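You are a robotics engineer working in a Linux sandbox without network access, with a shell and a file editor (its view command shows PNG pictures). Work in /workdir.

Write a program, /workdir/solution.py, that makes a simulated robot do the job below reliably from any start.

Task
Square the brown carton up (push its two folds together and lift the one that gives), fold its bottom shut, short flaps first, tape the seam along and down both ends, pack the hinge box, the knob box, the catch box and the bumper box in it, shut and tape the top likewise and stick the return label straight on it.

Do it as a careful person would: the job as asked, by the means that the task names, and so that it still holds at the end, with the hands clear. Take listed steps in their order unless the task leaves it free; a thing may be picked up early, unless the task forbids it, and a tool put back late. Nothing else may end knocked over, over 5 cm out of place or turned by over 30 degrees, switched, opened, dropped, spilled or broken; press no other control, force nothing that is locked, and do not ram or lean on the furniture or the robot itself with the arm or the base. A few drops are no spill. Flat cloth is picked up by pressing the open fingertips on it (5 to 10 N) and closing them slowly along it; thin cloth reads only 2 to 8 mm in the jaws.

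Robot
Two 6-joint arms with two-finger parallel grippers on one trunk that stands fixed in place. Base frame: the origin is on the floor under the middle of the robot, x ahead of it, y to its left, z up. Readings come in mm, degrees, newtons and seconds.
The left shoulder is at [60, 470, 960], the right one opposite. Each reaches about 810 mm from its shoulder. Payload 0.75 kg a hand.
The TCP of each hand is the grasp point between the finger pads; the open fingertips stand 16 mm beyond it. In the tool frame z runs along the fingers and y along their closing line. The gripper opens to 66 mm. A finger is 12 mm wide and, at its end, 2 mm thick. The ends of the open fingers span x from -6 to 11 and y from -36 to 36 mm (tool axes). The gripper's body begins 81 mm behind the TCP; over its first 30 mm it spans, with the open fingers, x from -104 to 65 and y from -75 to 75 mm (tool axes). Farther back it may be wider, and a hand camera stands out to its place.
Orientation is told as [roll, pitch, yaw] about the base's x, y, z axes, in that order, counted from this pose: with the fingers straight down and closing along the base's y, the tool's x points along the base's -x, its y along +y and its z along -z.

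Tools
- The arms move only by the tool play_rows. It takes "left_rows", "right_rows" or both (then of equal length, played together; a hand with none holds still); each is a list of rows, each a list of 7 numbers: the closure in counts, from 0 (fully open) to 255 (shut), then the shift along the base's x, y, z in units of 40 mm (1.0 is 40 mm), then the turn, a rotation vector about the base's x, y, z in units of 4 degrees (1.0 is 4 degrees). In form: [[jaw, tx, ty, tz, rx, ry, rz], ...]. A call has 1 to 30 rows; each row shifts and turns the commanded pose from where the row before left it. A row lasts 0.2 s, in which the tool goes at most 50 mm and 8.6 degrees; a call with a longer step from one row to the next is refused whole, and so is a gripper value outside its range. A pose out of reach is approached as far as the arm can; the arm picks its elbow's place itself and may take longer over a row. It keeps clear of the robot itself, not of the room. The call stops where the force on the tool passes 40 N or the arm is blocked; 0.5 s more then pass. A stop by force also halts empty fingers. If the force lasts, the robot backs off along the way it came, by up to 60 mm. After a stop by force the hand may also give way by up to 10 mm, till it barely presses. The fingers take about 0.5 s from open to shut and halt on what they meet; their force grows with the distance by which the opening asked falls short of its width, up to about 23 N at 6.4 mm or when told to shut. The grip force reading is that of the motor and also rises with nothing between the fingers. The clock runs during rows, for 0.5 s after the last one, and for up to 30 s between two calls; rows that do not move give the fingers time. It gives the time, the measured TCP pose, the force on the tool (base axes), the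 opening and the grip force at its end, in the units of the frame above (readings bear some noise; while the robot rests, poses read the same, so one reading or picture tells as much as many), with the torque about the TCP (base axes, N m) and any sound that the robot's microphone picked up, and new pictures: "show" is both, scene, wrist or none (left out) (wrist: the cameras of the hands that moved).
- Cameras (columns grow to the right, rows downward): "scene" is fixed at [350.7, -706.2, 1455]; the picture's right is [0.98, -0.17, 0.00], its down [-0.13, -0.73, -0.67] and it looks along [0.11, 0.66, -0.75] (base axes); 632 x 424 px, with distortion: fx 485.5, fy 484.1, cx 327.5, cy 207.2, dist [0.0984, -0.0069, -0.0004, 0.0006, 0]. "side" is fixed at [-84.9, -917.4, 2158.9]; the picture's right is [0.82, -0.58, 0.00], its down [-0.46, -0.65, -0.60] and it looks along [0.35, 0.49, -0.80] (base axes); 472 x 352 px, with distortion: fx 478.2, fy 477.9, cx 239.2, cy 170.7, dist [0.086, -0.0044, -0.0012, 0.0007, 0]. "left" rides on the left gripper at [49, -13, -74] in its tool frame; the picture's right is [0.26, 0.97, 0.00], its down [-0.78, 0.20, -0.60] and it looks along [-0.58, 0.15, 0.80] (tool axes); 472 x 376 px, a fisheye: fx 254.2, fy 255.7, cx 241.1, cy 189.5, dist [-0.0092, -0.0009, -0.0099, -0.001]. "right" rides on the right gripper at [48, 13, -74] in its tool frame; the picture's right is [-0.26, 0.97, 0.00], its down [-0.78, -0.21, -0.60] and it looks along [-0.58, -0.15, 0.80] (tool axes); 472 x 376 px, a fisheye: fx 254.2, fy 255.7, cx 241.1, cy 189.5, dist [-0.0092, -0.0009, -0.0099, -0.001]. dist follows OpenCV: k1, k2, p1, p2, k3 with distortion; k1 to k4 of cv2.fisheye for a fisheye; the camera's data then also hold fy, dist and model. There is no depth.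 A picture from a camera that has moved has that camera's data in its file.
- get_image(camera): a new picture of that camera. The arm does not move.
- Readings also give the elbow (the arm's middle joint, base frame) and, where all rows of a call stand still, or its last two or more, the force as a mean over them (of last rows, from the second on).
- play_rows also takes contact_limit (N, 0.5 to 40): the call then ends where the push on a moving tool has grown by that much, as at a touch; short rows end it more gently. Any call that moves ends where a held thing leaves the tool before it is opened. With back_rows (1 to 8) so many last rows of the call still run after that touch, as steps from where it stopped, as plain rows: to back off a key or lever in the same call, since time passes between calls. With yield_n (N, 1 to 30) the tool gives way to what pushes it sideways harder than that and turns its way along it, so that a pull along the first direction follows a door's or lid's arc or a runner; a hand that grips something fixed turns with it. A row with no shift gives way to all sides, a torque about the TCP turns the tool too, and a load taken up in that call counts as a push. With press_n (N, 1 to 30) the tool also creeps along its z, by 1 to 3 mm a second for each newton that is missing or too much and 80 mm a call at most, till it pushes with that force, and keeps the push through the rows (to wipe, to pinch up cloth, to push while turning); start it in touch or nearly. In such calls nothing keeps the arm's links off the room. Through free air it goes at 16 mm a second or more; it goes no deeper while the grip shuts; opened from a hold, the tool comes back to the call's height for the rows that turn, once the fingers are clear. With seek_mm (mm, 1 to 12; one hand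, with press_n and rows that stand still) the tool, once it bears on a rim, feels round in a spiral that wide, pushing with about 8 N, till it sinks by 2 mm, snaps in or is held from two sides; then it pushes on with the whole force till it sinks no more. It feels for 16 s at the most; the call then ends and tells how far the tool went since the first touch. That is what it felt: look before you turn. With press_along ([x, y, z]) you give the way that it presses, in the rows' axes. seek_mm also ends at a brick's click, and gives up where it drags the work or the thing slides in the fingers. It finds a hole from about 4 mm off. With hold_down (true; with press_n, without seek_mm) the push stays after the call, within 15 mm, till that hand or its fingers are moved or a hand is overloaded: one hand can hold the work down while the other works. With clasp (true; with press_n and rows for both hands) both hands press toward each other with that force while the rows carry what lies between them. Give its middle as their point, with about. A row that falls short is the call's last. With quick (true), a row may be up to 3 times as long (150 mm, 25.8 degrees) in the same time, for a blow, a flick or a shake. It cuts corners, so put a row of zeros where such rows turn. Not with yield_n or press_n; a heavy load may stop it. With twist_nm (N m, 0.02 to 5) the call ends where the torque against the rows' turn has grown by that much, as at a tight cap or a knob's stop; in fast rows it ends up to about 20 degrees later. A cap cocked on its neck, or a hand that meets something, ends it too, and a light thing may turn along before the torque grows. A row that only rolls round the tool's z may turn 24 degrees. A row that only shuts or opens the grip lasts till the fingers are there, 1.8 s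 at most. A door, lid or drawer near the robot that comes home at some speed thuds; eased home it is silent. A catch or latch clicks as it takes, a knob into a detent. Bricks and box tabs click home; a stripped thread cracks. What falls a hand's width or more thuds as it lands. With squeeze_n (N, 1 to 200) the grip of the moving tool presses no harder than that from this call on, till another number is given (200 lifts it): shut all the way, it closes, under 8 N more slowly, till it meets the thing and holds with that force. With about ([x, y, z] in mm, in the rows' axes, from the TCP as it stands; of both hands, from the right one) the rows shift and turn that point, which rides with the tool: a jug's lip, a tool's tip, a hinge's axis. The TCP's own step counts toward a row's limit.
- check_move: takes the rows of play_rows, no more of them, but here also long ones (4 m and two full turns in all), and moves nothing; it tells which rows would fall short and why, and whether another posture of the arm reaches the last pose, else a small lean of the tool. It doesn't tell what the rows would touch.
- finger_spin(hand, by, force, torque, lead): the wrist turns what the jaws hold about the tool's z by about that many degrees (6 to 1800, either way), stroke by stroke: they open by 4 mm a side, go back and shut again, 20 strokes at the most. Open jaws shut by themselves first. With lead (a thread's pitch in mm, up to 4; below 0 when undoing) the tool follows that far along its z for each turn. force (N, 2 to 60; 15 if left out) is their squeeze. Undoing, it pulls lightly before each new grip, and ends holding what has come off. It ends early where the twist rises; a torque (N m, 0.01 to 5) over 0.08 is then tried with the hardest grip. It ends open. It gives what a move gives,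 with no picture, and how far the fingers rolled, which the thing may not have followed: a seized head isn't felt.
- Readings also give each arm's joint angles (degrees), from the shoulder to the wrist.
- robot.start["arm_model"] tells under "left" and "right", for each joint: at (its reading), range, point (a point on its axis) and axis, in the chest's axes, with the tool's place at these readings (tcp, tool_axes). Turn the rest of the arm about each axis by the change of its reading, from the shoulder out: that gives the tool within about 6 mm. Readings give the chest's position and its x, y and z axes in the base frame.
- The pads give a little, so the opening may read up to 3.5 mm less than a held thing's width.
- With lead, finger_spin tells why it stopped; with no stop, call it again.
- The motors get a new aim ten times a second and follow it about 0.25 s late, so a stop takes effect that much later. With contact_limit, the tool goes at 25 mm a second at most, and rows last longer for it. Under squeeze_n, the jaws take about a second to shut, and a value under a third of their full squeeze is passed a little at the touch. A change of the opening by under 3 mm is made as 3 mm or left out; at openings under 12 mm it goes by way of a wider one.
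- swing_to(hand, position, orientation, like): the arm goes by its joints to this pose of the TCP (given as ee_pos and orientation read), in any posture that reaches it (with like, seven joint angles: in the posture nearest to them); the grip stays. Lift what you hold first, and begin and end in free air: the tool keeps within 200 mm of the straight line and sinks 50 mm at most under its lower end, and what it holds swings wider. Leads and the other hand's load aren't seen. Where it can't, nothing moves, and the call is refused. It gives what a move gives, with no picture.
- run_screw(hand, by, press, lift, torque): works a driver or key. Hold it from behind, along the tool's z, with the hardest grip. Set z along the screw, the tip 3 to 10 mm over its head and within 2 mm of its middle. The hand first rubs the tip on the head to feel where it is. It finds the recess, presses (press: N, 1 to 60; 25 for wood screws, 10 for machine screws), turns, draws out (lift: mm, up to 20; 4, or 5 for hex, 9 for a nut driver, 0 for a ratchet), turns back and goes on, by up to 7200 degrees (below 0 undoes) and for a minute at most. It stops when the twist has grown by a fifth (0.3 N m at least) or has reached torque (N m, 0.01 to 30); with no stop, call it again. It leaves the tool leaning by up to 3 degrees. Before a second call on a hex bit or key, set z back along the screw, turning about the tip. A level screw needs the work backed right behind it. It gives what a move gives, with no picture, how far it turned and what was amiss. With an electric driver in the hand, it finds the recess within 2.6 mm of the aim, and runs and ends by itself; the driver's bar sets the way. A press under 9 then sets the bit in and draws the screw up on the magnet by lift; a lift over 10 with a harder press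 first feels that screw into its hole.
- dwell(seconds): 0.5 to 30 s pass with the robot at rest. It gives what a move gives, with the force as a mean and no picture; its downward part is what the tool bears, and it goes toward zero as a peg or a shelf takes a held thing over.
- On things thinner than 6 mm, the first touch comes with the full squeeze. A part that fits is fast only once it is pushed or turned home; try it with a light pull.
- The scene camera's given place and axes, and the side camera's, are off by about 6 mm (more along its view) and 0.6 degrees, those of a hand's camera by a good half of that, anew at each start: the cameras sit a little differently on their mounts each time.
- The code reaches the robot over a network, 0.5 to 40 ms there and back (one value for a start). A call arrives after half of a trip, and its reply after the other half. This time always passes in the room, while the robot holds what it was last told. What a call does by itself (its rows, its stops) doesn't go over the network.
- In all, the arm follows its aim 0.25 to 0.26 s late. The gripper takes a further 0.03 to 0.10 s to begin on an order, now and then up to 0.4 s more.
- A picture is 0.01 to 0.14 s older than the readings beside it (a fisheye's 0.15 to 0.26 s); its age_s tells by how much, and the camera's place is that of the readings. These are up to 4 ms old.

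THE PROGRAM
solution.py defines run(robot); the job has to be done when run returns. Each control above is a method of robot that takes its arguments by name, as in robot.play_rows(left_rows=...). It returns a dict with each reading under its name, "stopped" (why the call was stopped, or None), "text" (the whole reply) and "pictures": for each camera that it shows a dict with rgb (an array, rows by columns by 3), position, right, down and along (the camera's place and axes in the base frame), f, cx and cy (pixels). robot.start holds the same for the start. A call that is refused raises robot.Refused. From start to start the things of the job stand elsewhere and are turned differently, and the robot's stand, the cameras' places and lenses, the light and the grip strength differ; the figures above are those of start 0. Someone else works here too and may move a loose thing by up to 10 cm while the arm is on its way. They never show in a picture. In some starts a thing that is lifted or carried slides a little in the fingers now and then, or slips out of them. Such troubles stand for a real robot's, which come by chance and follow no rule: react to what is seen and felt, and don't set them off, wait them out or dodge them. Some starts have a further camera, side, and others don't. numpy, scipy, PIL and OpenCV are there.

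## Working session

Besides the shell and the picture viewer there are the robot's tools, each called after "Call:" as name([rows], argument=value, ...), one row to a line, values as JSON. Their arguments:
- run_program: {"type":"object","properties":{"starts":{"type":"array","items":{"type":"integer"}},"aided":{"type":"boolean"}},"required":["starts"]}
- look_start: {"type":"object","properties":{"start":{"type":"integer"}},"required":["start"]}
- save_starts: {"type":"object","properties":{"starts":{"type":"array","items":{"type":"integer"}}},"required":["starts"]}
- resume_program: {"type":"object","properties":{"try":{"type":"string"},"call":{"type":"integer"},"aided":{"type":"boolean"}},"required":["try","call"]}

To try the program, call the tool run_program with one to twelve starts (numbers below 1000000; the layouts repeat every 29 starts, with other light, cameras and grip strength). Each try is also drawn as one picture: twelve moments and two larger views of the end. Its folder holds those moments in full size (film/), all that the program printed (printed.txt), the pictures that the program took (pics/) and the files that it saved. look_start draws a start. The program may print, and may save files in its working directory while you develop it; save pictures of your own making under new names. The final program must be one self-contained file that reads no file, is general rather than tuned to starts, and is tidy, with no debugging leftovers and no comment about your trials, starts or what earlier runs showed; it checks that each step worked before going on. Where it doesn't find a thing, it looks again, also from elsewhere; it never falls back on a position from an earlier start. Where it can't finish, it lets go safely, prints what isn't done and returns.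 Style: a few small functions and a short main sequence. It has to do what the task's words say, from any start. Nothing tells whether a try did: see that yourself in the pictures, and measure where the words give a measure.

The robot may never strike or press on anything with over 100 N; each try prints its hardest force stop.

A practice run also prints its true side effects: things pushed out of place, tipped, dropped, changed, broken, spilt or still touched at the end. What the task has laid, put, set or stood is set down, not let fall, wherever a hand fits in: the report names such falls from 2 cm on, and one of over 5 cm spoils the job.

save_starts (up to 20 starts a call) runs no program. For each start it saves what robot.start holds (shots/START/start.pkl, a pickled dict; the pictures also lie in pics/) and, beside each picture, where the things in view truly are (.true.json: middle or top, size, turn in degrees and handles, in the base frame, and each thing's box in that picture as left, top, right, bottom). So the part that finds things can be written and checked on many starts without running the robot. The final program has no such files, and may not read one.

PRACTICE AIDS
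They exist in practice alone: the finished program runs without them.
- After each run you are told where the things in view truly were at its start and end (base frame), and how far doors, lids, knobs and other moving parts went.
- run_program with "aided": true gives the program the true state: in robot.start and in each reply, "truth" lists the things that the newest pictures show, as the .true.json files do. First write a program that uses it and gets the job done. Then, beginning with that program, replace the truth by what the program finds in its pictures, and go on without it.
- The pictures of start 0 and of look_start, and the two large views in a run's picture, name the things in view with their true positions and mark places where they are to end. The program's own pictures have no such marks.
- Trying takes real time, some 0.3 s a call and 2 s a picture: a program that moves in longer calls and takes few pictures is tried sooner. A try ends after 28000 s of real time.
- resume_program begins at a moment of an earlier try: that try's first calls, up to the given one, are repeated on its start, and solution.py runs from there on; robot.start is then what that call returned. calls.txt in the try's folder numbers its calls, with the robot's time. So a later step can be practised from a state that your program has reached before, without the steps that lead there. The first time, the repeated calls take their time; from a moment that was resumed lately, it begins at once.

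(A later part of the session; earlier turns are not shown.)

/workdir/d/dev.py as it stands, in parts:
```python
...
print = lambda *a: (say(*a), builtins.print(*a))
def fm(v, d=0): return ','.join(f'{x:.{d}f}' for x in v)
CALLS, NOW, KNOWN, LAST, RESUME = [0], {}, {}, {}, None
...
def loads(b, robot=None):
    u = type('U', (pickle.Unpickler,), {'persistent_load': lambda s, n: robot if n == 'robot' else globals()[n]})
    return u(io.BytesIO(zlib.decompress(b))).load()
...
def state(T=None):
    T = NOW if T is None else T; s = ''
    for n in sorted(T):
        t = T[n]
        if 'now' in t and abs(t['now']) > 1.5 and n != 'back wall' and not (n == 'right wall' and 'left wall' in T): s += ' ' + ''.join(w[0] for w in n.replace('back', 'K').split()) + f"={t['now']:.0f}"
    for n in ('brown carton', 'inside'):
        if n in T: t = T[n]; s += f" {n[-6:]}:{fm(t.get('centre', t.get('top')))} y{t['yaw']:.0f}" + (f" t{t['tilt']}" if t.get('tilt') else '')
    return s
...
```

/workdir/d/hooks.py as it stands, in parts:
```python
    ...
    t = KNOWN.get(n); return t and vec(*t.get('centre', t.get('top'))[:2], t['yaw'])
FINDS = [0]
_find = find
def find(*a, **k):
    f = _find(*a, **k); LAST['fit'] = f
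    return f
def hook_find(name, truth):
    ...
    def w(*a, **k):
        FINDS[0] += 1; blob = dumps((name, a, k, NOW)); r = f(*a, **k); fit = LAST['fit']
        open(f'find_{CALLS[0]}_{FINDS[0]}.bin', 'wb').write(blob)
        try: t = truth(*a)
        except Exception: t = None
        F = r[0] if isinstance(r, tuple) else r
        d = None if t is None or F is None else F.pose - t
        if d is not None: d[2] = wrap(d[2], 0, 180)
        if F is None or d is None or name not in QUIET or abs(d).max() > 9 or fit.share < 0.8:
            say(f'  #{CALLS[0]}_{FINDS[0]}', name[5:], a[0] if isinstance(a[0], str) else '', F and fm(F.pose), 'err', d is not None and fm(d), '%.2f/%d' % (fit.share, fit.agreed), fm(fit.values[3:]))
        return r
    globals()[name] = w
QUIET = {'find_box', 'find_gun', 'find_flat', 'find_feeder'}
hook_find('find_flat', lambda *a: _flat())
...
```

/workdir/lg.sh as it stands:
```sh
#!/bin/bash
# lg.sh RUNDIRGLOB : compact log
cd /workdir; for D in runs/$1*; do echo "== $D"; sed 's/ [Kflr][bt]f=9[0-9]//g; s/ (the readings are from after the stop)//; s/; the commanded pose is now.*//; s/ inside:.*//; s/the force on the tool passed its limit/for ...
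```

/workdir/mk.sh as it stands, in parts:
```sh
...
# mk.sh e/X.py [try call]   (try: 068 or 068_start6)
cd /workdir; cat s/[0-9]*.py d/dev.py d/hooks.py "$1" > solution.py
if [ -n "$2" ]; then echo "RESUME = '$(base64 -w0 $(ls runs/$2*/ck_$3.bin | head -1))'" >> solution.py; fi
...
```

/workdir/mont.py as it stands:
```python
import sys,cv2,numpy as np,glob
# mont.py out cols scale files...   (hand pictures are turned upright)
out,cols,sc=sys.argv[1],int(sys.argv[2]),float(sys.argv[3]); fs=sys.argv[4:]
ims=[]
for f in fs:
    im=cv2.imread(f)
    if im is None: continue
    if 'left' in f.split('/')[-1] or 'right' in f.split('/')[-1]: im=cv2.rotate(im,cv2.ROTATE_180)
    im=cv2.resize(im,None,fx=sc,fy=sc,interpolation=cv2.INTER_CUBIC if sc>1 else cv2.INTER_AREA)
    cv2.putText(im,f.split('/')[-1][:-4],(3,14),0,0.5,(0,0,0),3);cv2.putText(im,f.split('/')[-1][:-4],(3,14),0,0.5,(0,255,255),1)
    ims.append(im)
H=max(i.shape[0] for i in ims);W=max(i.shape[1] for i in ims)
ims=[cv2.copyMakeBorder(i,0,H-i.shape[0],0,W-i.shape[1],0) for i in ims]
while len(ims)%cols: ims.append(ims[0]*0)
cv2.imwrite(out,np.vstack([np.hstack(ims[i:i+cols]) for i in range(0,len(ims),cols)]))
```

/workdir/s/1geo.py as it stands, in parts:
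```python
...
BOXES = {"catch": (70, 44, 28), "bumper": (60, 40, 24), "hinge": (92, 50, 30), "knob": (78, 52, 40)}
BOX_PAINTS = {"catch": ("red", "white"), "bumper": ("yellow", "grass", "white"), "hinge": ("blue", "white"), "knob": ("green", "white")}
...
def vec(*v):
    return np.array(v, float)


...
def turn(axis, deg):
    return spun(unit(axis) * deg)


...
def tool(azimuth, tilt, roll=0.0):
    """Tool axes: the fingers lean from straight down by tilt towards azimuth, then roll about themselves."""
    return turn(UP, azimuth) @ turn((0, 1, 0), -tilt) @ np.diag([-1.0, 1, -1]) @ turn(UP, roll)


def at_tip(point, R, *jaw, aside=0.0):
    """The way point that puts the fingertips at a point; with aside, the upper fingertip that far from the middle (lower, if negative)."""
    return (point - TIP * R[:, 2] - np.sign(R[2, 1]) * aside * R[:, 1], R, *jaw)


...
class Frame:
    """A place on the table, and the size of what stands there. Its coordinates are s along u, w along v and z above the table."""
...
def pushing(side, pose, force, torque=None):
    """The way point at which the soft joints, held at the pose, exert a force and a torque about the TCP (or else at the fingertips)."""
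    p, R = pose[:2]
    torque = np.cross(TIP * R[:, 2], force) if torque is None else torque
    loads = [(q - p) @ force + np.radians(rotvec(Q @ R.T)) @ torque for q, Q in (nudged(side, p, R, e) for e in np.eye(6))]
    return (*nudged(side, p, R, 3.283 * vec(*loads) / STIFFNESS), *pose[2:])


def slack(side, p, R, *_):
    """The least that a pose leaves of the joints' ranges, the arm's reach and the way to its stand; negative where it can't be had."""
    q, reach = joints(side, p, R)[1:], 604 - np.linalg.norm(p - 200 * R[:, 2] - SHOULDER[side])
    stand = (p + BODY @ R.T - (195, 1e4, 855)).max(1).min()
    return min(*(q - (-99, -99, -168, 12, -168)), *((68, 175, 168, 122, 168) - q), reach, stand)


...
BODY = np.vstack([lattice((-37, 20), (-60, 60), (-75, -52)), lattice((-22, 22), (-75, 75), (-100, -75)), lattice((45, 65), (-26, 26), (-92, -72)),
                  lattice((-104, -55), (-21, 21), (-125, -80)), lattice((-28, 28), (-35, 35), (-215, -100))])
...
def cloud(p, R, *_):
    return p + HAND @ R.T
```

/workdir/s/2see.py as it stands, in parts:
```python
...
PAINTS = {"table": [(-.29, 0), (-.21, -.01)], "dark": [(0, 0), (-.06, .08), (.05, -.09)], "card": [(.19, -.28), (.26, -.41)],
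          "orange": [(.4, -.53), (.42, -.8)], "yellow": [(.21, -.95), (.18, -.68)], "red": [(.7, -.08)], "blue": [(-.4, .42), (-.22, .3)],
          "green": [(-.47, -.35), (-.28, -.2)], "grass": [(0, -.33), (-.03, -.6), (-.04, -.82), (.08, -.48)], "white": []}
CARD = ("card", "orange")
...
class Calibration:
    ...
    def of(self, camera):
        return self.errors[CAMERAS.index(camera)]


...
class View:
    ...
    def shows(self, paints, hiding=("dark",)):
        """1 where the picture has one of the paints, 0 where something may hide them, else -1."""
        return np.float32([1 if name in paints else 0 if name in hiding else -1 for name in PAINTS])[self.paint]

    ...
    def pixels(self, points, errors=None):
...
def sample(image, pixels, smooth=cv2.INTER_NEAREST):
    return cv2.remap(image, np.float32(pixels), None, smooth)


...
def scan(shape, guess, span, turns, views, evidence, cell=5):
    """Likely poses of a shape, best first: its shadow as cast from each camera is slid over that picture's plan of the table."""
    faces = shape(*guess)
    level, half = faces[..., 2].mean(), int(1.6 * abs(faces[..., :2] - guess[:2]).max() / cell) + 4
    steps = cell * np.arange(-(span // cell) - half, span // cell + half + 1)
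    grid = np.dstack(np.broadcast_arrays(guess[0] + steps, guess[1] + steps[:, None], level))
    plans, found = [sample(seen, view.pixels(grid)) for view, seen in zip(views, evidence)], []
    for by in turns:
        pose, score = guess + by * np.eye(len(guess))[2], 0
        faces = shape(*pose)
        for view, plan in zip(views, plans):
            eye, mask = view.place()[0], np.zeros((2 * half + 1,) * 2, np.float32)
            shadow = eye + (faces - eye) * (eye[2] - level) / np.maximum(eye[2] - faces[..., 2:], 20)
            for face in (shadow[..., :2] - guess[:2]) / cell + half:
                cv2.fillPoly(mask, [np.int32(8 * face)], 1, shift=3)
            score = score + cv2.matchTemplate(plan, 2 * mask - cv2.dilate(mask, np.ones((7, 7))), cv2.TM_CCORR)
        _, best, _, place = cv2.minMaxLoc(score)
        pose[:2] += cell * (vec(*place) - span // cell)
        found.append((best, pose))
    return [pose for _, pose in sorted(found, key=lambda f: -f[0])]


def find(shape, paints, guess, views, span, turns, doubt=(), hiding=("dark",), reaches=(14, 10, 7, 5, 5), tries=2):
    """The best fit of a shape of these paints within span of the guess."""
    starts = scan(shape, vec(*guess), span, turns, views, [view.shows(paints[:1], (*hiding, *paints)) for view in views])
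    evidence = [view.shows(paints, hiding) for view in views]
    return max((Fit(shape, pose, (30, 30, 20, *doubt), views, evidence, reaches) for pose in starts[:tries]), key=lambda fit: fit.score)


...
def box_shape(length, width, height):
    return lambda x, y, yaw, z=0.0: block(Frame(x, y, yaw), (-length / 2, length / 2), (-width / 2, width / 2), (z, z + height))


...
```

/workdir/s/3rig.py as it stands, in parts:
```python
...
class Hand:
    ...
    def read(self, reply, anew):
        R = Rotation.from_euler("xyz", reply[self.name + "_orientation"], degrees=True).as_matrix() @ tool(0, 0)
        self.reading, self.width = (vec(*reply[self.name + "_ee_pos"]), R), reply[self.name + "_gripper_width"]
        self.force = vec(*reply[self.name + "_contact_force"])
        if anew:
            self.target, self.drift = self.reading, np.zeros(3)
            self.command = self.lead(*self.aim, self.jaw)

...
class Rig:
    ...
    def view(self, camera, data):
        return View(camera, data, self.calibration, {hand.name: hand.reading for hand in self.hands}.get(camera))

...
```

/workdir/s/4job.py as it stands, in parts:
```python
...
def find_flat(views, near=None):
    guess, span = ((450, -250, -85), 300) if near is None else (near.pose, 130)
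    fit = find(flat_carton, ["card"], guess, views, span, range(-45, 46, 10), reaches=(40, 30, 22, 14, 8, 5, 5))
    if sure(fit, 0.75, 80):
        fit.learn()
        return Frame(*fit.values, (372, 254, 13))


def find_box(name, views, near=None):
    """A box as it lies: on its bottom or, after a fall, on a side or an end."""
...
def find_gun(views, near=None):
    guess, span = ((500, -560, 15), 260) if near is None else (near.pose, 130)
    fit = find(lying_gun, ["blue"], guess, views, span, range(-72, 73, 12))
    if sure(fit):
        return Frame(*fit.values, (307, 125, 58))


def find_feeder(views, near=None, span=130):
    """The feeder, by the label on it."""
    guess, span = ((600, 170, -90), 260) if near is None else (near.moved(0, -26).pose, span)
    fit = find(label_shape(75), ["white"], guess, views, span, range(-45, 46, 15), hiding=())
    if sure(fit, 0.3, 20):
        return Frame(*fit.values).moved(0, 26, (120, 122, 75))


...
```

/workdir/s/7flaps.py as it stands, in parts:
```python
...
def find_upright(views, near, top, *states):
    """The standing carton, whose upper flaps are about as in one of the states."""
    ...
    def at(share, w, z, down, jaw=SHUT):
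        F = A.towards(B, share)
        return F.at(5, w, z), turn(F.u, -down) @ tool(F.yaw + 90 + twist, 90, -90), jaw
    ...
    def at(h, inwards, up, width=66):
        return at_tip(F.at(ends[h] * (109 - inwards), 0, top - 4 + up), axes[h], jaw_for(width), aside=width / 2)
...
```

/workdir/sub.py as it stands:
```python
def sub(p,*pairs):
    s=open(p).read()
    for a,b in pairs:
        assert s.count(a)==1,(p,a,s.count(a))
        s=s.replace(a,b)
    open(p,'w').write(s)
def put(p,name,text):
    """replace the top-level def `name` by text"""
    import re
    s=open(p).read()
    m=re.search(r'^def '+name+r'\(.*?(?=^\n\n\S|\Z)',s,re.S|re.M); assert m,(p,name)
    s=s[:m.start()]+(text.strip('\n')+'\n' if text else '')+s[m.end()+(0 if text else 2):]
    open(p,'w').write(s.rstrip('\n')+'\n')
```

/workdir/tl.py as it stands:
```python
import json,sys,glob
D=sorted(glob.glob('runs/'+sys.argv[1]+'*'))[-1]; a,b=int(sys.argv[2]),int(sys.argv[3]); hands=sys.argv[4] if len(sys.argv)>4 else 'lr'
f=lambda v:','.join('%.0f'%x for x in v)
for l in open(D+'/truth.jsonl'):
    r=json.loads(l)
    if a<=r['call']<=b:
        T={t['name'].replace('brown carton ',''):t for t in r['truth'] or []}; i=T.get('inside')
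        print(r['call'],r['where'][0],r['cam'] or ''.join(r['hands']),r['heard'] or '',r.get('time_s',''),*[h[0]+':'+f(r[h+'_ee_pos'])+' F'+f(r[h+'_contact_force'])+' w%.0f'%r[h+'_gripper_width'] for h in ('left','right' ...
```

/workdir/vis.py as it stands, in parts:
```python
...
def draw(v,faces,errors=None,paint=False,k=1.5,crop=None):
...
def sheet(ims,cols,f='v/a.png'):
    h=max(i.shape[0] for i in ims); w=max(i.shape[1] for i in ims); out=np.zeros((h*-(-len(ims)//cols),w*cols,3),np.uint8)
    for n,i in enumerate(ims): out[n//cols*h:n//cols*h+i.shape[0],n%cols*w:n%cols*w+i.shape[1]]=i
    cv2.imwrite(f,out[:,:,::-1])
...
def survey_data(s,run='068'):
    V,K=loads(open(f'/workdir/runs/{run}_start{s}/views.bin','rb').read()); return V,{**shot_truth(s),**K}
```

```bash
cd /workdir; ./lg.sh 100; ./lg.sh 098_start2 | tail -n +12; ./lg.sh 098_start3
```

```text
== runs/100_start0
  #67_1 flat  466,-142,-109 err 2,12,0 0.91/285 
10 201.1,-63.2,9.4 F 0,0,1  lw=2 carton:498,-87,742 y-112
 in 183.8,-63.9,7.6 F 8,-3,5  lw=2 carton:498,-86,742 y-112
 up 180.8,-62.5,28.0 F 6,1,-3  lw=10 carton:499,-85,742 y-111
8 205.0,-65.2,6.2 F -0,-2,0  lw=2 carton:500,-84,742 y-111
 in 180.5,-59.1,7.3 F 11,-3,8  lw=2 carton:501,-82,742 y-111
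 up 177.8,-59.2,29.5 F 6,-0,-5  lw=10 carton:501,-82,742 y-111
6 201.9,-63.0,5.7 F 2,-2,3  lw=2 carton:502,-81,742 y-110
 in 178.9,-59.1,7.0 F 11,-6,12  lw=2 carton:502,-80,742 y-110
 up 176.1,-58.8,30.0 F 6,-0,-4  lw=10 carton:503,-80,742 y-110
4 201.6,-61.4,4.0 F 2,-4,4  lw=2 carton:503,-79,742 y-109
 in 177.7,-60.1,3.8 F 6,-2,3  lw=2 carton:503,-79,742 y-109
 up 173.8,-60.0,30.9 F 3,1,-5  lw=13 carton:504,-78,742 y-109
3 201.4,-61.3,3.9 F 2,-3,2  lw=2 carton:504,-78,742 y-109
 in 176.3,-61.9,2.6 F 5,-2,2  lw=2 carton:504,-78,742 y-109
 up 171.9,-60.2,31.3 F 2,2,-5  lw=13 carton:505,-77,742 y-109
  #59 pick l catch True w43.0 ('in tool', '5,-9,10', 't', 0)
[carry catch] #63 t=132  lw=2 carton:403,-221,742 y-95
[make_room] #63 t=132  lw=2 carton:403,-221,742 y-95
[bring_round] #76 t=157  lw=2 carton:482,-143,742 y-110
   heights 4.3,0.5
[square] #90 t=197  lw=91 carton:494,-137,742 y-107
  #95_17 lying  496,-129,-107 err 2,8,0 0.92/174 93
  #100_18 lying  496,-131,-107 err 2,6,0 0.95/166 92
[stand_up] #108 t=225  lw=89 carton:319,-131,866 y-49 t90
  #113_19 upright  381,-77,-49 err 3,5,-0 0.91/168 -1,177,1,-0,-1,1
  #118_20 upright  381,-77,-50 err 3,5,-0 0.44/81 0,177,52,-2,90,90
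  #123 STOP ['fold_short_flaps:14', 'shut:7'] row 3 (right hand): the held thing left the tool
[fold_short_flaps] #126 t=261  lw=88 carton:318,-130,866 y-49 t90
  #131_21 upright  381,-76,-50 err 3,5,-0 0.72/142 -1,177,53,-2,90,90
  #133 !! hands (6, 4) slack (11, 'r', 6)
  #135 !! hands (10, 0) slack (12, 'r', 0)
[fold_long_flaps] #135 t=285  Kbf=53 fbf=53 lw=87 carton:316,-130,866 y-49 t90
  #140_22 upright  379,-76,-50 err 2,7,0 0.79/158 -1,177,55,3,90,90
   gun w21.6
   held 3.1,5.0,3.5,-0.0 0.87/108 186,-33,168
[take_gun] #150 t=312  Kbf=53 fbf=53 lw=87 carton:316,-130,866 y-49 t90
  #154_24 upright  382,-81,-49 err 6,2,0 0.93/138 -1,177,55,55,89,90
   held 0.5,-1.1,-0.5,-0.1 0.80/110 186,-34,168
   on top -103,-10,16
  #175 lay_tape:22 {'heard': 'snap'}
[lay_tape] #176 t=375  lw=87 carton:317,-129,866 y-49 t90
[put_gun] #180 t=389  lw=87 carton:317,-129,866 y-49 t90
  #185_25 upright  381,-80,-49 err 3,2,0 0.94/272 -1,177,91,89,84,89
   tape 46,41,38,36,43,66,67,66,65,65,53 | 90,88,88,87 | 28,1,0,1
Trying again: the tape is not seen all along the seam and down both ends.
  #195_26 upright  381,-77,-50 err 3,5,-0 0.76/153 -2,177,54,3,90,90
   gun w21.6
   held 3.2,6.6,6.3,0.2 0.85/111 194,-32,159
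[take_gun] #205 t=431  lw=87 carton:317,-129,866 y-49 t90
  #209_28 upright  384,-81,-49 err 7,1,1 0.87/126 -1,177,55,48,89,90
   held -0.1,-1.4,-0.8,-0.2 0.85/116 192,-33,161
   on top -104,-10,17
  #228 roll:2 {'heard': 'snap'}
  FAILED lay_tape the tape broke
[lay_tape] #228 t=485  lw=87 carton:317,-130,866 y-49 t90
[put_gun] #232 t=499  lw=87 carton:317,-129,866 y-49 t90
Trying again: the tape broke.
  #241_29 upright  380,-76,-50 err 3,6,-0 0.76/152 -2,177,55,3,90,90
   gun w21.6
   held 3.1,5.5,4.2,0.2 0.84/112 188,-33,166
[take_gun] #251 t=536  lw=87 carton:317,-129,866 y-49 t90
  #255_31 upright  384,-81,-49 err 7,1,1 0.87/127 -0,177,56,48,89,90
   held 0.3,-1.3,-1.2,-0.3 0.84/108 186,-34,169
   on top -104,-7,16
  #275 lay_tape:22 {'heard': 'snap'}
[lay_tape] #277 t=599  Ktf=2 lw=87 carton:317,-129,866 y-49 t90
[put_gun] #281 t=613  Ktf=2 lw=87 carton:317,-129,866 y-49 t90
  #286_32 upright  382,-79,-49 err 4,2,0 0.93/266 -0,177,91,89,84,90
   tape 46,41,37,35,51,70,70,66,69,66,52 | 89,90,87,85 | 25,27,28,25
  #290 STOP ['carry_carton:7', 'lay_down:3'] row 15 (right hand): force at 41 N; the command
  FAILED lay_down a move was stopped: row 15 (right hand): force at 41 N
[lay_down] #290 t=628  lw=87 carton:336,-138,866 y-40 t90
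Trying again: a move was stopped: row 15 (right hand): force at 41 N
  #297 STOP ['carry_carton:7', 'lay_down:3'] row 15 (right hand): force at 41 N; the command
  FAILED lay_down a move was stopped: row 15 (right hand): force at 41 N
[lay_down] #297 t=645  lw=87 carton:334,-139,866 y-39 t90
Trying again: a move was stopped: row 15 (right hand): force at 41 N
  #304 STOP ['carry_carton:7', 'lay_down:3'] row 16 (right hand): force at 41 N; the command
  FAILED lay_down a move was stopped: row 16 (right hand): force at 41 N
[lay_down] #304 t=663  lw=87 carton:332,-141,866 y-39 t90
Gave up because a move was stopped: row 16 (right hand): force at 41 N
== runs/098_start3
  #14_3 box bumper None err False 0.21/48 
  #14_8 feeder  599,157,-90 err 3,2,0 0.71/110 
  #28_11 box bumper None err False 0.20/44 
  #28_16 feeder  598,158,-90 err 2,3,0 0.65/93 
  #42_19 box bumper None err False 0.32/42 
Gave up because not all things were found on the table. Not done: find the things, clear the work place, square the carton, stand it bottom up, shut a
```

```bash
cd /workdir; for d in runs/098*; do echo $d $(stat -c %y $d/ck_0.bin | cut -c12-19) $(stat -c %y $d/log.txt | cut -c12-19) $(ls $d/pics | grep -c png); done; ls runs/087*/ | grep -v "^ck_\|^find_"; grep -n "def lay_down" -A16 runs/087*/solution.py runs/087*/*.py 2>/dev/null | cut -d- -f3- | head -20; python3 tl.py 098_start2 286 292 | cut -c1-200;  grep -A8 "lay_down" runs/087*/log.txt | head -0; cat runs/087*/log.txt | cut -c1-180 | head -20
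```

```text
runs/098_start0 01:27:12 01:31:16 41
runs/098_start1 01:27:13 01:33:40 63
runs/098_start2 01:27:11 01:39:19 85
runs/098_start3 01:27:12 01:29:17 34
calls.txt
film
film.png
log.txt
pics
printed.txt
solution.py
truth.jsonl
runs/087_start16/solution.py:976:def lay_down(job):
    """Both hands lift the carton by the near upper corners of its end walls, so that it swings over, and lay it on its far wall."""
    F, ends = job.carton, dict(zip(job.hands, (-1, 1)))

    def at(h, z, out=0.0, force=5.0):
        end = ends[h]
        return pushing(h.name, at_tip(F.at(end * (113 + out), -45, z), tool(F.yaw + 90 + 60 * end, 40), SHUT), -end * force * F.u)
    both = lambda *points: {h: [at(h, *p) for p in points] for h in ends}
    job.fly({h: at(h, 200, 35, 0) for h in ends}, 200)
    job.settle(both((130, 20, 0)), 100)
    job.move(both((130, 0, 0), (130,)), speed=50, rest=1)
    tell(job, 'clasped', F)
    job.move(both((170,), (195,)), speed=60, rest=3)
    tell(job, 'lifted', F)
    job.move(both((122,)), speed=60)
    tell(job, 'laid', F)
    job.settle(both((122, 5, 0), (128, 25, 0), (210, 35, 0)), 80)

runs/087_start16/solution.py:976:def lay_down(job):
    """Both hands lift the carton by the near upper corners of its end walls, so that it swings over, and lay it on its far wall."""
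286 taped:4 side   in 376,-79,911 y-49
287 carry_carton:3 lr  620.3 l:225,10,950 F0,1,1 w0 r:454,-240,956 F1,-1,2 w0 in 376,-79,911 y-49
288 carry_carton:4 lr  622.1 l:242,-11,882 F-1,5,2 w0 r:440,-224,886 F1,-0,3 w0 in 376,-79,911 y-49
289 carry_carton:5 lr  623.9 l:255,-25,882 F-6,10,1 w0 r:430,-211,885 F8,-4,-2 w0 in 378,-83,911 y-46
290 carry_carton:7 lr  627.5 l:266,-30,929 F0,1,0 w0 r:432,-191,939 F2,-0,4 w0 in 385,-79,911 y-40
291 withdraw:11 l  629.0 l:254,-21,948 F1,-5,-2 w0 r:432,-191,939 F2,-1,3 w0 in 385,-79,911 y-40
292 withdraw:11 r  630.6 l:253,-21,948 F2,-4,-2 w0 r:434,-207,953 F1,0,-3 w0 in 383,-81,911 y-40
  #155_1 gun  413,-706,6 err 11,2,1 0.98/96 
   held -1.1,3.6,2.9,0.1 0.94/109 182,-33,166
[take_gun] #162 t=345  Kbf=53 fbf=53 lbf=95 lw=88 rbf=95 carton:315,-179,866 y-44 t90 inside:368,-125,911 y-44
   held 0.5,-1.4,-0.3,0.0 0.96/112 183,-33,166
   -126,-48,-12,6 rip #168 roller -126,6,-42 pitch -9 side -0 yaw -1 in hand 188,4,164 F -5,1,-7 w24.1  Kbf=90 fbf=90 lbf=95 lw=88 rbf=95 -4,-6,0
   -126,-34,-12,8 rip #170 roller -126,1,-28 pitch -8 side -1 yaw -3 in hand 192,15,160 F -1,-4,-7 w25.3  Kbf=90 fbf=90 lbf=95 lw=88 rbf=95 -4,-6,0
   -126,-19,-12,8 rip #172 roller -125,-2,-13 pitch -8 side -2 yaw -3 in hand 195,18,157 F -3,-4,-7 w25.8  Kbf=90 fbf=90 lbf=95 lw=88 rbf=95 -4,-6,0
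   -124,14,-5,0  #174 roller -118,6,14 pitch -5 side 0 yaw -0 in hand 188,-30,167 F -2,2,-6 w21.8  Kbf=90 fbf=90 lbf=95 lw=88 rbf=95 -4,-7,0
   -106,21,2  #176 roller -108,4,21 pitch 3 side 0 yaw -0 in hand 188,-31,166 F -3,7,0 w21.8  Kbf=90 fbf=90 lbf=95 lw=88 rbf=95 -4,-7,0
   -102,15,5,1,9 rip #178 roller -105,-3,13 pitch 6 side -1 yaw -2 in hand 189,-31,165 F -3,5,7 w21.8  Kbf=90 fbf=90 lbf=95 lw=88 rbf=95 -4,-7,0
   on top -101,-6,17
   -74,15,6,1,10 rip #180 roller -73,-4,13 pitch 6 side -1 yaw -2 in hand 189,-31,165 F -3,4,9 w21.8  Kbf=90 fbf=90 lbf=95 lw=88 rbf=95 -4,-7,0
   90,15,10,1,10 rip, rip, rip #184 roller 96,-0,13 pitch 9 side 0 yaw -0 in hand 190,-30,165 F -2,-4,4 w21.8  Kbf=90 fbf=90 lbf=95 lw=88 rbf=95 -4,-7,0
   142,-16,88  #187 roller 134,5,-8 pitch 87 side -0 yaw -1 in hand 190,-34,166 F -10,-6,-1 w21.8  Kbf=90 fbf=90 lbf=95 lw=88 rbf=95 -4,-7,0
   126,-30,88,-7 rip #189 roller 125,2,-12 pitch 89 side -1 yaw -3 in hand 188,-39,168 F -0,-5,-1 w21.8  Kbf=90 fbf=90 lbf=95 lw=88 rbf=95 -4,-6,0
   126,-56,88,-7,1 rip #191 roller 125,0,-43 pitch 88 side -1 yaw -2 in hand 189,-38,167 F 6,-3,-2 w21.8  Kbf=90 fbf=90 lbf=95 lw=88 rbf=95 -4,-6,0
  #192 lay_tape:20 {'heard': 'snap'}
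[lay_tape] #194 t=405  Kbf=90 fbf=90 lbf=95 lw=88 rbf=95 carton:315,-179,866 y-44 t90 inside:368,-124,911 y-44
[put_gun] #198 t=418  Kbf=90 fbf=90 lbf=95 lw=88 rbf=95 carton:315,-179,866 y-44 t90 inside:368,-124,911 y-44
[370. -70. -50.]
```

```bash
cd /workdir; cat vis.py | head -40; ls runs/098_start3/pics | grep png | head -14 | tr '\n' ' '; grep '"call": 18[1-5],' runs/098_start2/truth.jsonl | cut -c1-60; ls runs/098_start2/pics | grep png | tr '\n' ' '
```

```text
import glob,json,pickle,time
exec(''.join(open(f).read() for f in sorted(glob.glob('/workdir/s/[0-8]*.py'))))
from geo import loadpic,start
from geo import truth as shot_truth
np.set_printoptions(precision=1,suppress=True,linewidth=200)
CAM={'left':vec(49,-13,-74),'right':vec(48,13,-74)}
CAX={'left':np.array([[.26,.97,0],[-.78,.2,-.6],[-.58,.15,.8]]),'right':np.array([[-.26,.97,0],[-.78,-.21,-.6],[-.58,-.15,.8]])}
def as_view(n,c,cal):
    c={k:(np.array(x) if isinstance(x,list) else x) for k,x in c.items()}; read=None
    if n in CAM:
        U,_,Vt=np.linalg.svd(np.array([c[k] for k in ('right','down','along')]).T@CAX[n]); R=U@Vt; read=(c['position']-R@CAM[n],R)
    return View(n,c,cal,read)
def load(f,cal): return as_view(f[:-4].split('_')[-1],loadpic(f),cal)
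COL=np.uint8([(0,128,128),(30,30,30),(170,120,70),(255,120,0),(255,255,0),(255,0,0),(0,0,255),(0,200,0),(100,130,30),(255,255,255)])
def draw(v,faces,errors=None,paint=False,k=1.5,crop=None):
    im=cv2.resize(COL[v.paint] if paint else np.uint8(v.rgb),None,fx=k,fy=k,interpolation=cv2.INTER_NEAREST if paint else cv2.INTER_CUBIC)
    if faces is not None:
        px=v.pixels(rim(faces),errors).reshape(-1,2)
        for p in px:
            if abs(p).max()<2000: cv2.circle(im,(int((p[0]+.5)*k),int((p[1]+.5)*k)),1 if k>1.2 else 0,(255,0,255),-1)
        if crop:
            c=np.clip(np.median(px,0)*k-crop/2,0,np.maximum(vec(*im.shape[1::-1])-crop,0)).astype(int); im=im[c[1]:c[1]+crop,c[0]:c[0]+crop]
    return im
def sheet(ims,cols,f='v/a.png'):
    h=max(i.shape[0] for i in ims); w=max(i.shape[1] for i in ims); out=np.zeros((h*-(-len(ims)//cols),w*cols,3),np.uint8)
    for n,i in enumerate(ims): out[n//cols*h:n//cols*h+i.shape[0],n%cols*w:n%cols*w+i.shape[1]]=i
    cv2.imwrite(f,out[:,:,::-1])
def true_flat(T):
    t=T['brown carton back wall']; u=unit(np.cross(UP,t['axis'])); u*=-np.sign(u[1]); c=vec(*t['centre'])-75*u; return vec(*c[:2],bearing(u))
_p=print
exec(open('/workdir/d/dev.py').read()); print=_p; say=_p
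np.set_printoptions(precision=1,suppress=True,linewidth=200)
def survey_data(s,run='068'):
    V,K=loads(open(f'/workdir/runs/{run}_start{s}/views.bin','rb').read()); return V,{**shot_truth(s),**K}
000_left.png 000_right.png 000_scene.png 000_side.png 002_left.png 003_right.png 006_left.png 007_right.png 009_left.png 010_right.png 013_left.png 014_right.png 015_scene.png 016_side.png {"call": 181, "fn": "play_rows", "where": ["taped:3", "tape:
{"call": 182, "fn": "get_image", "where": ["taped:4", "tape:
{"call": 183, "fn": "get_image", "where": ["taped:4", "tape:
{"call": 184, "fn": "get_image", "where": ["taped:4", "tape:
{"call": 185, "fn": "get_image", "where": ["taped:4", "tape:
000_left.png 000_right.png 000_scene.png 000_side.png 002_left.png 003_right.png 006_left.png 007_right.png 009_left.png 010_right.png 013_left.png 014_right.png 015_scene.png 016_side.png 020_left.png 033_left.png 046_left.png 067_left.png 070_left.png 082_right.png 083_scene.png 084_side.png 093_right.png 094_scene.png 095_side.png 097_left.png 098_right.png 114_left.png 115_right.png 116_scene.png 117_side.png 119_left.png 120_right.png 121_scene.png 122_side.png 133_left.png 134_right.png 135_scene.png 136_side.png 138_left.png 139_right.png 140_scene.png 141_side.png 153_left.png 154_right.png 155_scene.png 156_side.png 163_left.png 164_right.png 165_scene.png 166_side.png 169_right.png 177_right.png 179_left.png 180_scene.png 181_side.png 186_right.png 213_left.png 214_right.png 215_scene.png 216_side.png 223_left.png 224_right.png 225_scene.png 226_side.png 229_right.png 237_right.png 239_left.png 240_scene.png 241_side.png 246_right.png 273_left.png 274_right.png 275_scene.png 276_side.png 279_right.png 286_right.png 289_left.png 290_scene.png 291_side.png 296_right.png 321_left.png 322_right.png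 323_scene.png 324_side.png 
```

```bash
cd /workdir; cat > t_f.py <<'E'
from vis import *
import sys
def blob(run,tag):
    return loads(open(glob.glob(f'runs/{run}*/find_{tag}.bin')[0],'rb').read())
E
python3 - <<'E'
from t_f import *
name,a,k,T=blob('098_start3','14_3'); V=a[1]
t=shot_truth(3)['bumper box']; sh=box_shape(60,40,24)(*t['centre'][:2],t['yaw'])
ims=[]
for v in V:
    px=v.pixels(vec(*t['centre']))
    if (px>0).all() and (px<vec(*v.paint.shape[::-1])).all(): ims+=[draw(v,sh,k=2,crop=170),draw(v,sh,paint=True,k=2,crop=170)]
print(len(V),len(ims)); sheet(ims,8)
E
R=runs/098_start2/pics; python3 mont.py v/b.png 3 0.9 $R/214_right.png $R/322_right.png $R/213_left.png
```

```text
12 12
```

View /workdir/v/a.png

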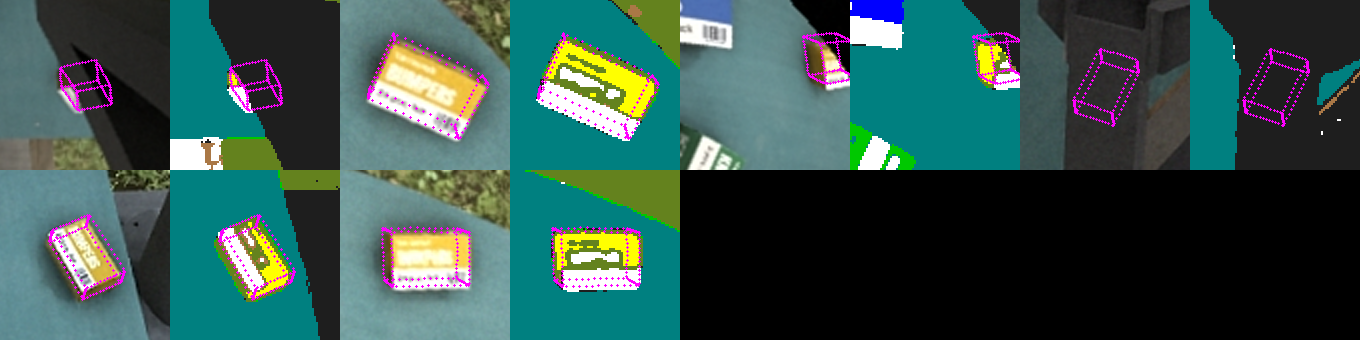

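View /workdir/v/b.png

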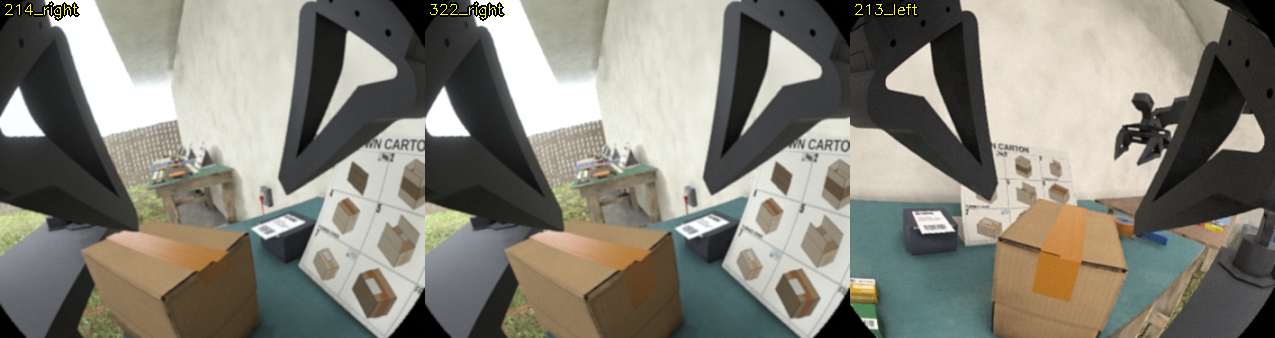

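```bash
cd /workdir; python3 - <<'E'
from t_f import *
name,a,k,T=blob('098_start3','14_3'); V=a[1]
t=shot_truth(3)['bumper box']; print(t['centre'],t['yaw'])
P=BOX_PAINTS['bumper']; sh=box_shape(60,40,24)
print(scan(sh,vec(450,60,0),340,range(0,180,20),V,[v.shows(P[:1],('dark',*P)) for v in V])[:3])
for v in V:
    print(v.camera, [ (np.array(list(PAINTS))[sample(v.paint,v.pixels(vec(x,y,755))[None,None])[0,0]]) for x,y in ((307,229),)], v.pixels(vec(307,229,755)))
E
python3 tl.py 098_start2 164 177 r | cut -c1-120; python3 tl.py 098_start2 222 228 r | cut -c1-120;  python3 tl.py 098_start2 271 277 r | cut -c1-120; python3 tl.py 098_start1 143 157 r | cut -c1-120
```

```text
[307.0, 229.0, 752.0] 110.0
[array([ 760., -270.,  140.]), array([ 755., -270.,  120.]), array([590.,  -5.,  40.])]
left [np.str_('table')] [ 230.5 -125.4]
right [np.str_('dark')] [342.5 170.4]
left [np.str_('white')] [310.3  57.4]
right [np.str_('grass')] [463.3  28.7]
left [np.str_('table')] [344.4 -75.7]
right [np.str_('table')] [536.9 111. ]
left [np.str_('table')] [ 407.9 -156.9]
right [np.str_('table')] [529.   -9.8]
scene [np.str_('dark')] [266.3 349.4]
side [np.str_('grass')] [322.8 295.9]
right [np.str_('table')] [486.5  39.5]
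left [np.str_('white')] [336.9  73. ]
164 roll:2 r  338.9 r:288,10,1193 F2,8,-1 w22 in 375,-80,911 y-49
165 roll:2 r rip 340.4 r:297,-6,1183 F2,7,5 w22 in 375,-80,911 y-49
166 roll:2 r rip 342.0 r:319,-32,1184 F2,6,6 w22 in 375,-80,911 y-49
167 lay_tape:15 l  345.2 r:319,-32,1184 F2,5,6 w22 in 375,-80,911 y-49
168 lay_tape:16 l  346.9 r:319,-32,1184 F1,5,4 w22 in 375,-80,911 y-49
169 roll:2 r rip, rip, rip 350.9 r:435,-171,1187 F-2,0,3 w22 in 375,-80,911 y-49
170 roll:2 r  357.6 r:581,-341,1092 F-2,1,-3 w22 in 375,-79,911 y-49
171 roll:2 r  361.4 r:620,-388,981 F-9,2,-3 w22 in 375,-79,911 y-49
172 roll:2 r rip 363.8 r:601,-349,968 F-1,0,-1 w22 in 376,-79,911 y-49
173 roll:2 r rip 365.3 r:603,-350,942 F-6,0,4 w22 in 376,-79,911 y-49
174 lay_tape:22 r rip 371.9 r:473,-274,1208 F6,1,-1 w22 in 376,-79,911 y-49
175 lay_tape:22 r snap 373.7 r:393,-271,1215 F4,2,-1 w22 in 376,-79,911 y-49
176 lay_tape:23 l  375.1 r:393,-272,1215 F4,3,-2 w22 in 375,-79,911 y-49
177 put_gun:3 r  380.8 r:579,-623,1012 F2,-2,-3 w22 in 375,-79,911 y-49
222 lay_tape:15 l  463.7 r:320,-33,1184 F0,5,6 w22 in 375,-80,911 y-49
223 lay_tape:16 l  465.5 r:320,-33,1184 F1,4,6 w22 in 375,-80,911 y-49
224 roll:2 r rip, rip, rip 469.5 r:435,-171,1187 F-3,-1,3 w22 in 375,-80,911 y-49
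225 roll:2 r  476.2 r:582,-342,1089 F-2,0,-3 w22 in 375,-80,911 y-49
226 roll:2 r  479.9 r:622,-390,980 F-7,2,-1 w22 in 375,-80,911 y-49
227 roll:2 r  482.3 r:602,-349,967 F-0,1,1 w22 in 375,-80,911 y-49
228 roll:2 r snap 485.1 r:597,-340,963 F-3,0,-0 w22 in 375,-80,911 y-49
271 roll:2 r  581.5 r:582,-340,1091 F-1,0,-2 w22 in 375,-79,911 y-49
272 roll:2 r  585.3 r:622,-388,979 F-7,1,-3 w22 in 375,-79,911 y-49
273 roll:2 r rip 587.6 r:612,-383,965 F6,-8,-1 w22 in 376,-79,911 y-49
274 roll:2 r rip 589.2 r:612,-382,934 F-2,-5,-1 w22 in 376,-79,911 y-49
275 lay_tape:22 r snap 595.8 r:475,-273,1205 F7,1,-0 w22 in 376,-79,911 y-49
276 lay_tape:22 r  597.5 r:395,-271,1212 F5,2,-0 w22 in 376,-79,911 y-49
277 lay_tape:23 l  598.9 r:395,-271,1212 F4,1,-1 w22 in 376,-79,911 y-49
143 lay_tape:3 l  272.8 r:374,-418,1132 F3,-2,-3 w22 in 376,-79,911 y-48
144 lay_tape:4 l  275.4 r:374,-418,1132 F2,-1,-3 w22 in 376,-78,911 y-48
145 lay_tape:7 r  281.9 r:220,84,1096 F0,10,-2 w22 in 376,-78,911 y-48
146 lay_tape:7 r  282.6 r:220,84,1096 F1,10,-2 w22 in 376,-78,911 y-48
147 see_held_gun:2 right   in 376,-78,911 y-48
148 roll:2 r rip 285.1 r:237,70,1121 F-4,-5,-9 w24 in 376,-79,911 y-48
149 roll:2 r rip 286.2 r:238,69,1136 F-4,-4,-8 w25 in 376,-79,911 y-48
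150 roll:2 r rip 287.3 r:239,69,1151 F-3,-6,-8 w25 in 376,-79,911 y-48
151 roll:2 r  289.6 r:251,50,1185 F1,10,1 w22 in 376,-79,911 y-48
152 roll:2 r  291.5 r:282,15,1197 F2,10,0 w22 in 376,-79,911 y-48
153 roll:2 r  293.0 r:284,6,1172 F2,10,0 w22 in 376,-79,911 y-48
154 roll:2 r  296.8 r:251,52,1198 F0,2,-7 w22 in 376,-79,911 y-48
155 roll:2 r  298.7 r:281,16,1210 F3,10,1 w22 in 376,-79,911 y-48
156 roll:2 r rip 300.4 r:285,4,1172 F1,11,0 w22 in 376,-79,911 y-48
157 put_gun:3 r snap 306.9 r:517,-553,1022 F4,-2,-4 w22 in 394,-127,911 y-20
```

```bash
cd /workdir; ls runs/068*/views.bin runs/06*/views.bin 2>/dev/null | sort -u | tr '\n' ' '; python3 - <<'E'
from t_f import *
import cProfile,pstats
for run,tag in (('098_start2','118_20'),('098_start2','131_21'),('098_start2','140_22'),('098_start2','195_26')):
    name,a,k,T=blob(run,tag); V,near,top,*states=a
    t0=time.process_time(); R=[(find(upright_carton, CARD, (*near.pose, 0, top, *s), V, 130, range(-40, 41, 10), (1.5, 1, 10, 10, 10, 10), tries=1),s) for s in states]
    print(tag,state(T)[:50],'%.1fs'%(time.process_time()-t0))
    for f,s in sorted(R,key=lambda r:-r[0].score)[:4]: print('   ',s,'%.0f %.2f'%(f.score,f.share),fm(f.values))
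cProfile.run("find_upright(V,near,top,*states)",'/tmp/p'); pstats.Stats('/tmp/p').sort_stats('cumtime').print_stats(14)
E
```

```text
runs/068_start12/views.bin runs/068_start16/views.bin runs/068_start2/views.bin runs/068_start25/views.bin runs/068_start5/views.bin runs/068_start8/views.bin 118_20  lw=89 carton:319,-131,866 y-49 t90 inside:377,-81 2.0s
    (0, 0, 0, 0) 151 0.91 381,-77,-49,-2,177,1,1,-1,2
    (0, 0, 90, 0) 121 0.84 381,-77,-49,-1,177,0,1,90,1
    (0, 0, 0, 90) 99 0.75 381,-76,-48,-1,177,1,1,-1,90
    (0, 0, 90, 90) 76 0.70 381,-76,-48,-1,177,1,1,90,90
131_21  lbf=97 lw=88 rbf=97 carton:318,-130,866 y-49 t90  2.2s
    (0, 0, 90, 90) 168 0.93 381,-76,-49,-2,177,-2,-2,90,90
    (0, 0, 0, 90) 158 0.91 380,-76,-49,-1,177,-1,-1,-1,90
    (0, 0, 90, 0) 115 0.82 381,-77,-49,-2,177,-1,-1,90,1
    (0, 0, 0, 0) 99 0.77 380,-76,-49,-2,177,-1,-2,-2,1
140_22  Kbf=53 fbf=53 lbf=97 lw=87 rbf=97 carton:316,-130 2.2s
    (53, 53, 90, 90) 175 0.89 379,-76,-49,-2,177,54,55,90,90
    (0, 53, 90, 90) 145 0.81 379,-77,-49,-2,177,16,55,90,90
    (53, 0, 90, 90) 116 0.79 378,-76,-49,-1,177,55,3,90,90
    (0, 0, 90, 90) 35 0.59 378,-77,-49,-2,177,3,1,90,90
195_26  Kbf=90 fbf=90 lbf=97 lw=87 rbf=97 carton:317,-129 2.2s
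    (53, 53, 90, 90) 172 0.88 381,-77,-49,-2,177,54,49,90,90
    (0, 53, 90, 90) 148 0.83 380,-77,-49,-2,177,6,49,90,90
    (53, 0, 90, 90) 105 0.76 380,-77,-49,-2,177,54,3,90,90
    (0, 0, 90, 90) 76 0.69 379,-77,-50,-2,177,1,2,90,90
Sun Dec 27 01:49:41 2026    /tmp/p

         714556 function calls (714549 primitive calls) in 1.402 seconds

   Ordered by: cumulative time
   List reduced from 188 to 14 due to restriction <14>

   ncalls  tottime  percall  cumtime  percall filename:lineno(function)
        1    0.000    0.000    1.402    1.402 {built-in method builtins.exec}
        1    0.000    0.000    1.402    1.402 <string>:1(<module>)
        1    0.000    0.000    1.402    1.402 <string>:918(find_upright)
      8/1    0.000    0.000    1.402    1.402 {built-in method builtins.max}
        8    0.000    0.000    1.402    0.175 <string>:920(<genexpr>)
        7    0.000    0.000    1.401    0.200 <string>:363(find)
       14    0.000    0.000    1.044    0.075 <string>:367(<genexpr>)
        7    0.062    0.009    1.044    0.149 <string>:312(__init__)
     3248    0.078    0.000    0.747    0.000 <string>:247(pixels)
      140    0.005    0.000    0.723    0.005 <string>:300(slopes_of)
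     3080    0.020    0.000    0.716    0.000 <string>:303(<lambda>)
     3500    0.023    0.000    0.624    0.000 <string>:242(place)
     1750    0.006    0.000    0.572    0.000 <string>:135(nudged)
     3500    0.054    0.000    0.403    0.000 <string>:127(posed)
```

```bash
cd /workdir; python3 - <<'E'
from sub import *
sub('s/2see.py',
('''            score = score + cv2.matchTemplate(plan, 2 * mask - cv2.dilate(mask, np.ones((7, 7))), cv2.TM_CCORR)
''','''            ring = cv2.dilate(mask, np.ones((7, 7))) - mask
            score = score + cv2.matchTemplate(plan, mask - ring * np.float32(min(1, mask.sum() / (ring.sum() + 1))), cv2.TM_CCORR)
'''),
('''    starts = scan(shape, vec(*guess), span, turns, views, [view.shows(paints[:1], (*hiding, *paints)) for view in views])
''','''    stressed = [view.shows(paints[:1], (*hiding, *paints)) for view in views]
    starts = scan(shape, vec(*guess), span, turns, views, [np.maximum(seen, (1 + 2 * ("white" in paints[1:])) * seen) for seen in stressed])
'''))
sub('d/hooks.py',('''        F = r[0] if isinstance(r, tuple) else r
''','''        F = r[0] if isinstance(r, tuple) else r
        fit = max(FITS, key=lambda f: f.score)
'''),("FINDS[0] += 1; blob","FITS.clear(); FINDS[0] += 1; blob"),("f = _find(*a, **k); LAST['fit'] = f","f = _find(*a, **k); LAST['fit'] = f; FITS.append(f)"),("FINDS = [0]","FINDS, FITS = [0], []"),
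("QUIET = {'find_box', 'find_gun', 'find_flat', 'find_feeder'}","QUIET = {'find_box', 'find_gun', 'find_flat', 'find_feeder', 'find_lying', 'find_upright'}"),
("abs(d).max() > 9 or fit.share < 0.8:","abs(d).max() > 15 or fit.share < (0.5 if name == 'find_feeder' else 0.8):"))
E
cat > t_f2.py <<'E'
from t_f import *
import re
pat=sys.argv[1]; kinds=sys.argv[2:]
_find=find; FITS=[]
import vis
def f2(*a,**k):
    f=_find(*a,**k); FITS.append(f); return f
vis.find=f2
for f in sorted(glob.glob(f'runs/{pat}/find_*.bin')):
    name,a,k,T=loads(open(f,'rb').read())
    if name[5:] not in kinds: continue
    FITS.clear(); r=getattr(vis,name)(*a,**k); fit=max(FITS,key=lambda f:f.score)
    if not r or fit.share<0.85 and name!='find_feeder': print(f,name,a[0] if isinstance(a[0],str) else '',r and fm(r.pose),'%.2f/%d'%(fit.share,fit.agreed))
E
time python3 t_f2.py '098*' box gun feeder flat lying; python3 - <<'E'
from t_f import *
for s in (12,16,2,25,5,8):
    V,K=survey_data(s); find_flat(V)
    out=[]
    for n in BOXES:
        F=find_box(n,V); t=K.get(n+' box'); out.append(F and t and fm(F.c[:2]-t['centre'][:2]))
    print(s,out,bool(find_gun(V)),bool(find_feeder(V)))
E
```

```text
12 ['3,2', '-0,5', '2,5', '-0,3'] True True
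16 ['6,4', '5,3', '6,3', '4,4'] True True
2 ['3,6', '2,5', '1,4', '-1,8'] True True
25 ['-4,1', '-4,3', '-4,4', '-4,3'] True True
5 ['1,-0', '1,1', '0,-1', '-2,1'] True True
8 ['0,-0', '1,-0', '1,1', '2,0'] True True
real	0m54.732s
user	1m39.644s
sys	0m0.385s
```

```bash
cd /workdir; python3 - <<'E'
from vis import *
from scipy.spatial import cKDTree
for F in (Frame(380,-75,-50),Frame(410,-110,-50),Frame(395,-60,-44),Frame(368,-85,-56)):
  for az,tilt in ((90,40),(90,50),(90,60)):
    out=[]
    for sw in (50,40,30,0,-10,-20,-30):
        r=[]
        for n,end in (('left',-1),('right',1)):
            P=pushing(n,at_tip(F.at(end*113,-45,130 if sw>10 else 195),turn(F.u,sw)@tool(F.yaw+90+az*end,tilt)),-end*8*F.u)
            c=F.of(cloud(*P)[:len(BODY)]); r+=[int(slack(n,*P))]
        out.append('%d:%d/%d'%(sw,*r))
    print(F.pose,az,tilt,*out)
E
```

```text
[380. -75. -50.] 90 40 50:-2/4 40:11/-10 30:24/6 0:15/34 -10:8/24 -20:4/15 -30:5/5
[380. -75. -50.] 90 50 50:-11/2 40:3/-11 30:12/3 0:7/29 -10:-1/22 -20:-11/14 -30:-3/7
[380. -75. -50.] 90 60 50:-21/0 40:-8/-11 30:0/1 0:11/25 -10:6/19 -20:-11/14 -30:-10/8
[ 410. -110.  -50.] 90 40 50:0/2 40:14/-9 30:24/6 0:18/29 -10:12/20 -20:8/9 -30:8/0
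[ 410. -110.  -50.] 90 50 50:-6/0 40:3/-9 30:18/4 0:7/24 -10:0/17 -20:-8/9 -30:-3/0
[ 410. -110.  -50.] 90 60 50:-13/-2 40:-3/-9 30:5/3 0:7/19 -10:2/14 -20:-11/8 -30:-6/2
[395. -60. -44.] 90 40 50:-2/-1 40:11/-5 30:24/9 0:19/25 -10:10/15 -20:3/3 -30:0/-11
[395. -60. -44.] 90 50 50:-11/-4 40:3/-5 30:12/7 0:13/21 -10:3/13 -20:-5/3 -30:-6/-9
[395. -60. -44.] 90 60 50:-17/-6 40:-8/-5 30:0/7 0:16/16 -10:10/10 -20:2/4 -30:4/-3
[368. -85. -56.] 90 40 50:-2/10 40:11/-9 30:24/4 0:12/40 -10:7/32 -20:7/23 -30:11/14
[368. -85. -56.] 90 50 50:-11/7 40:3/-8 30:12/0 0:1/36 -10:-7/29 -20:-6/22 -30:2/15
[368. -85. -56.] 90 60 50:-21/6 40:-8/-7 30:0/-2 0:6/31 -10:1/26 -20:-10/21 -30:8/16
```

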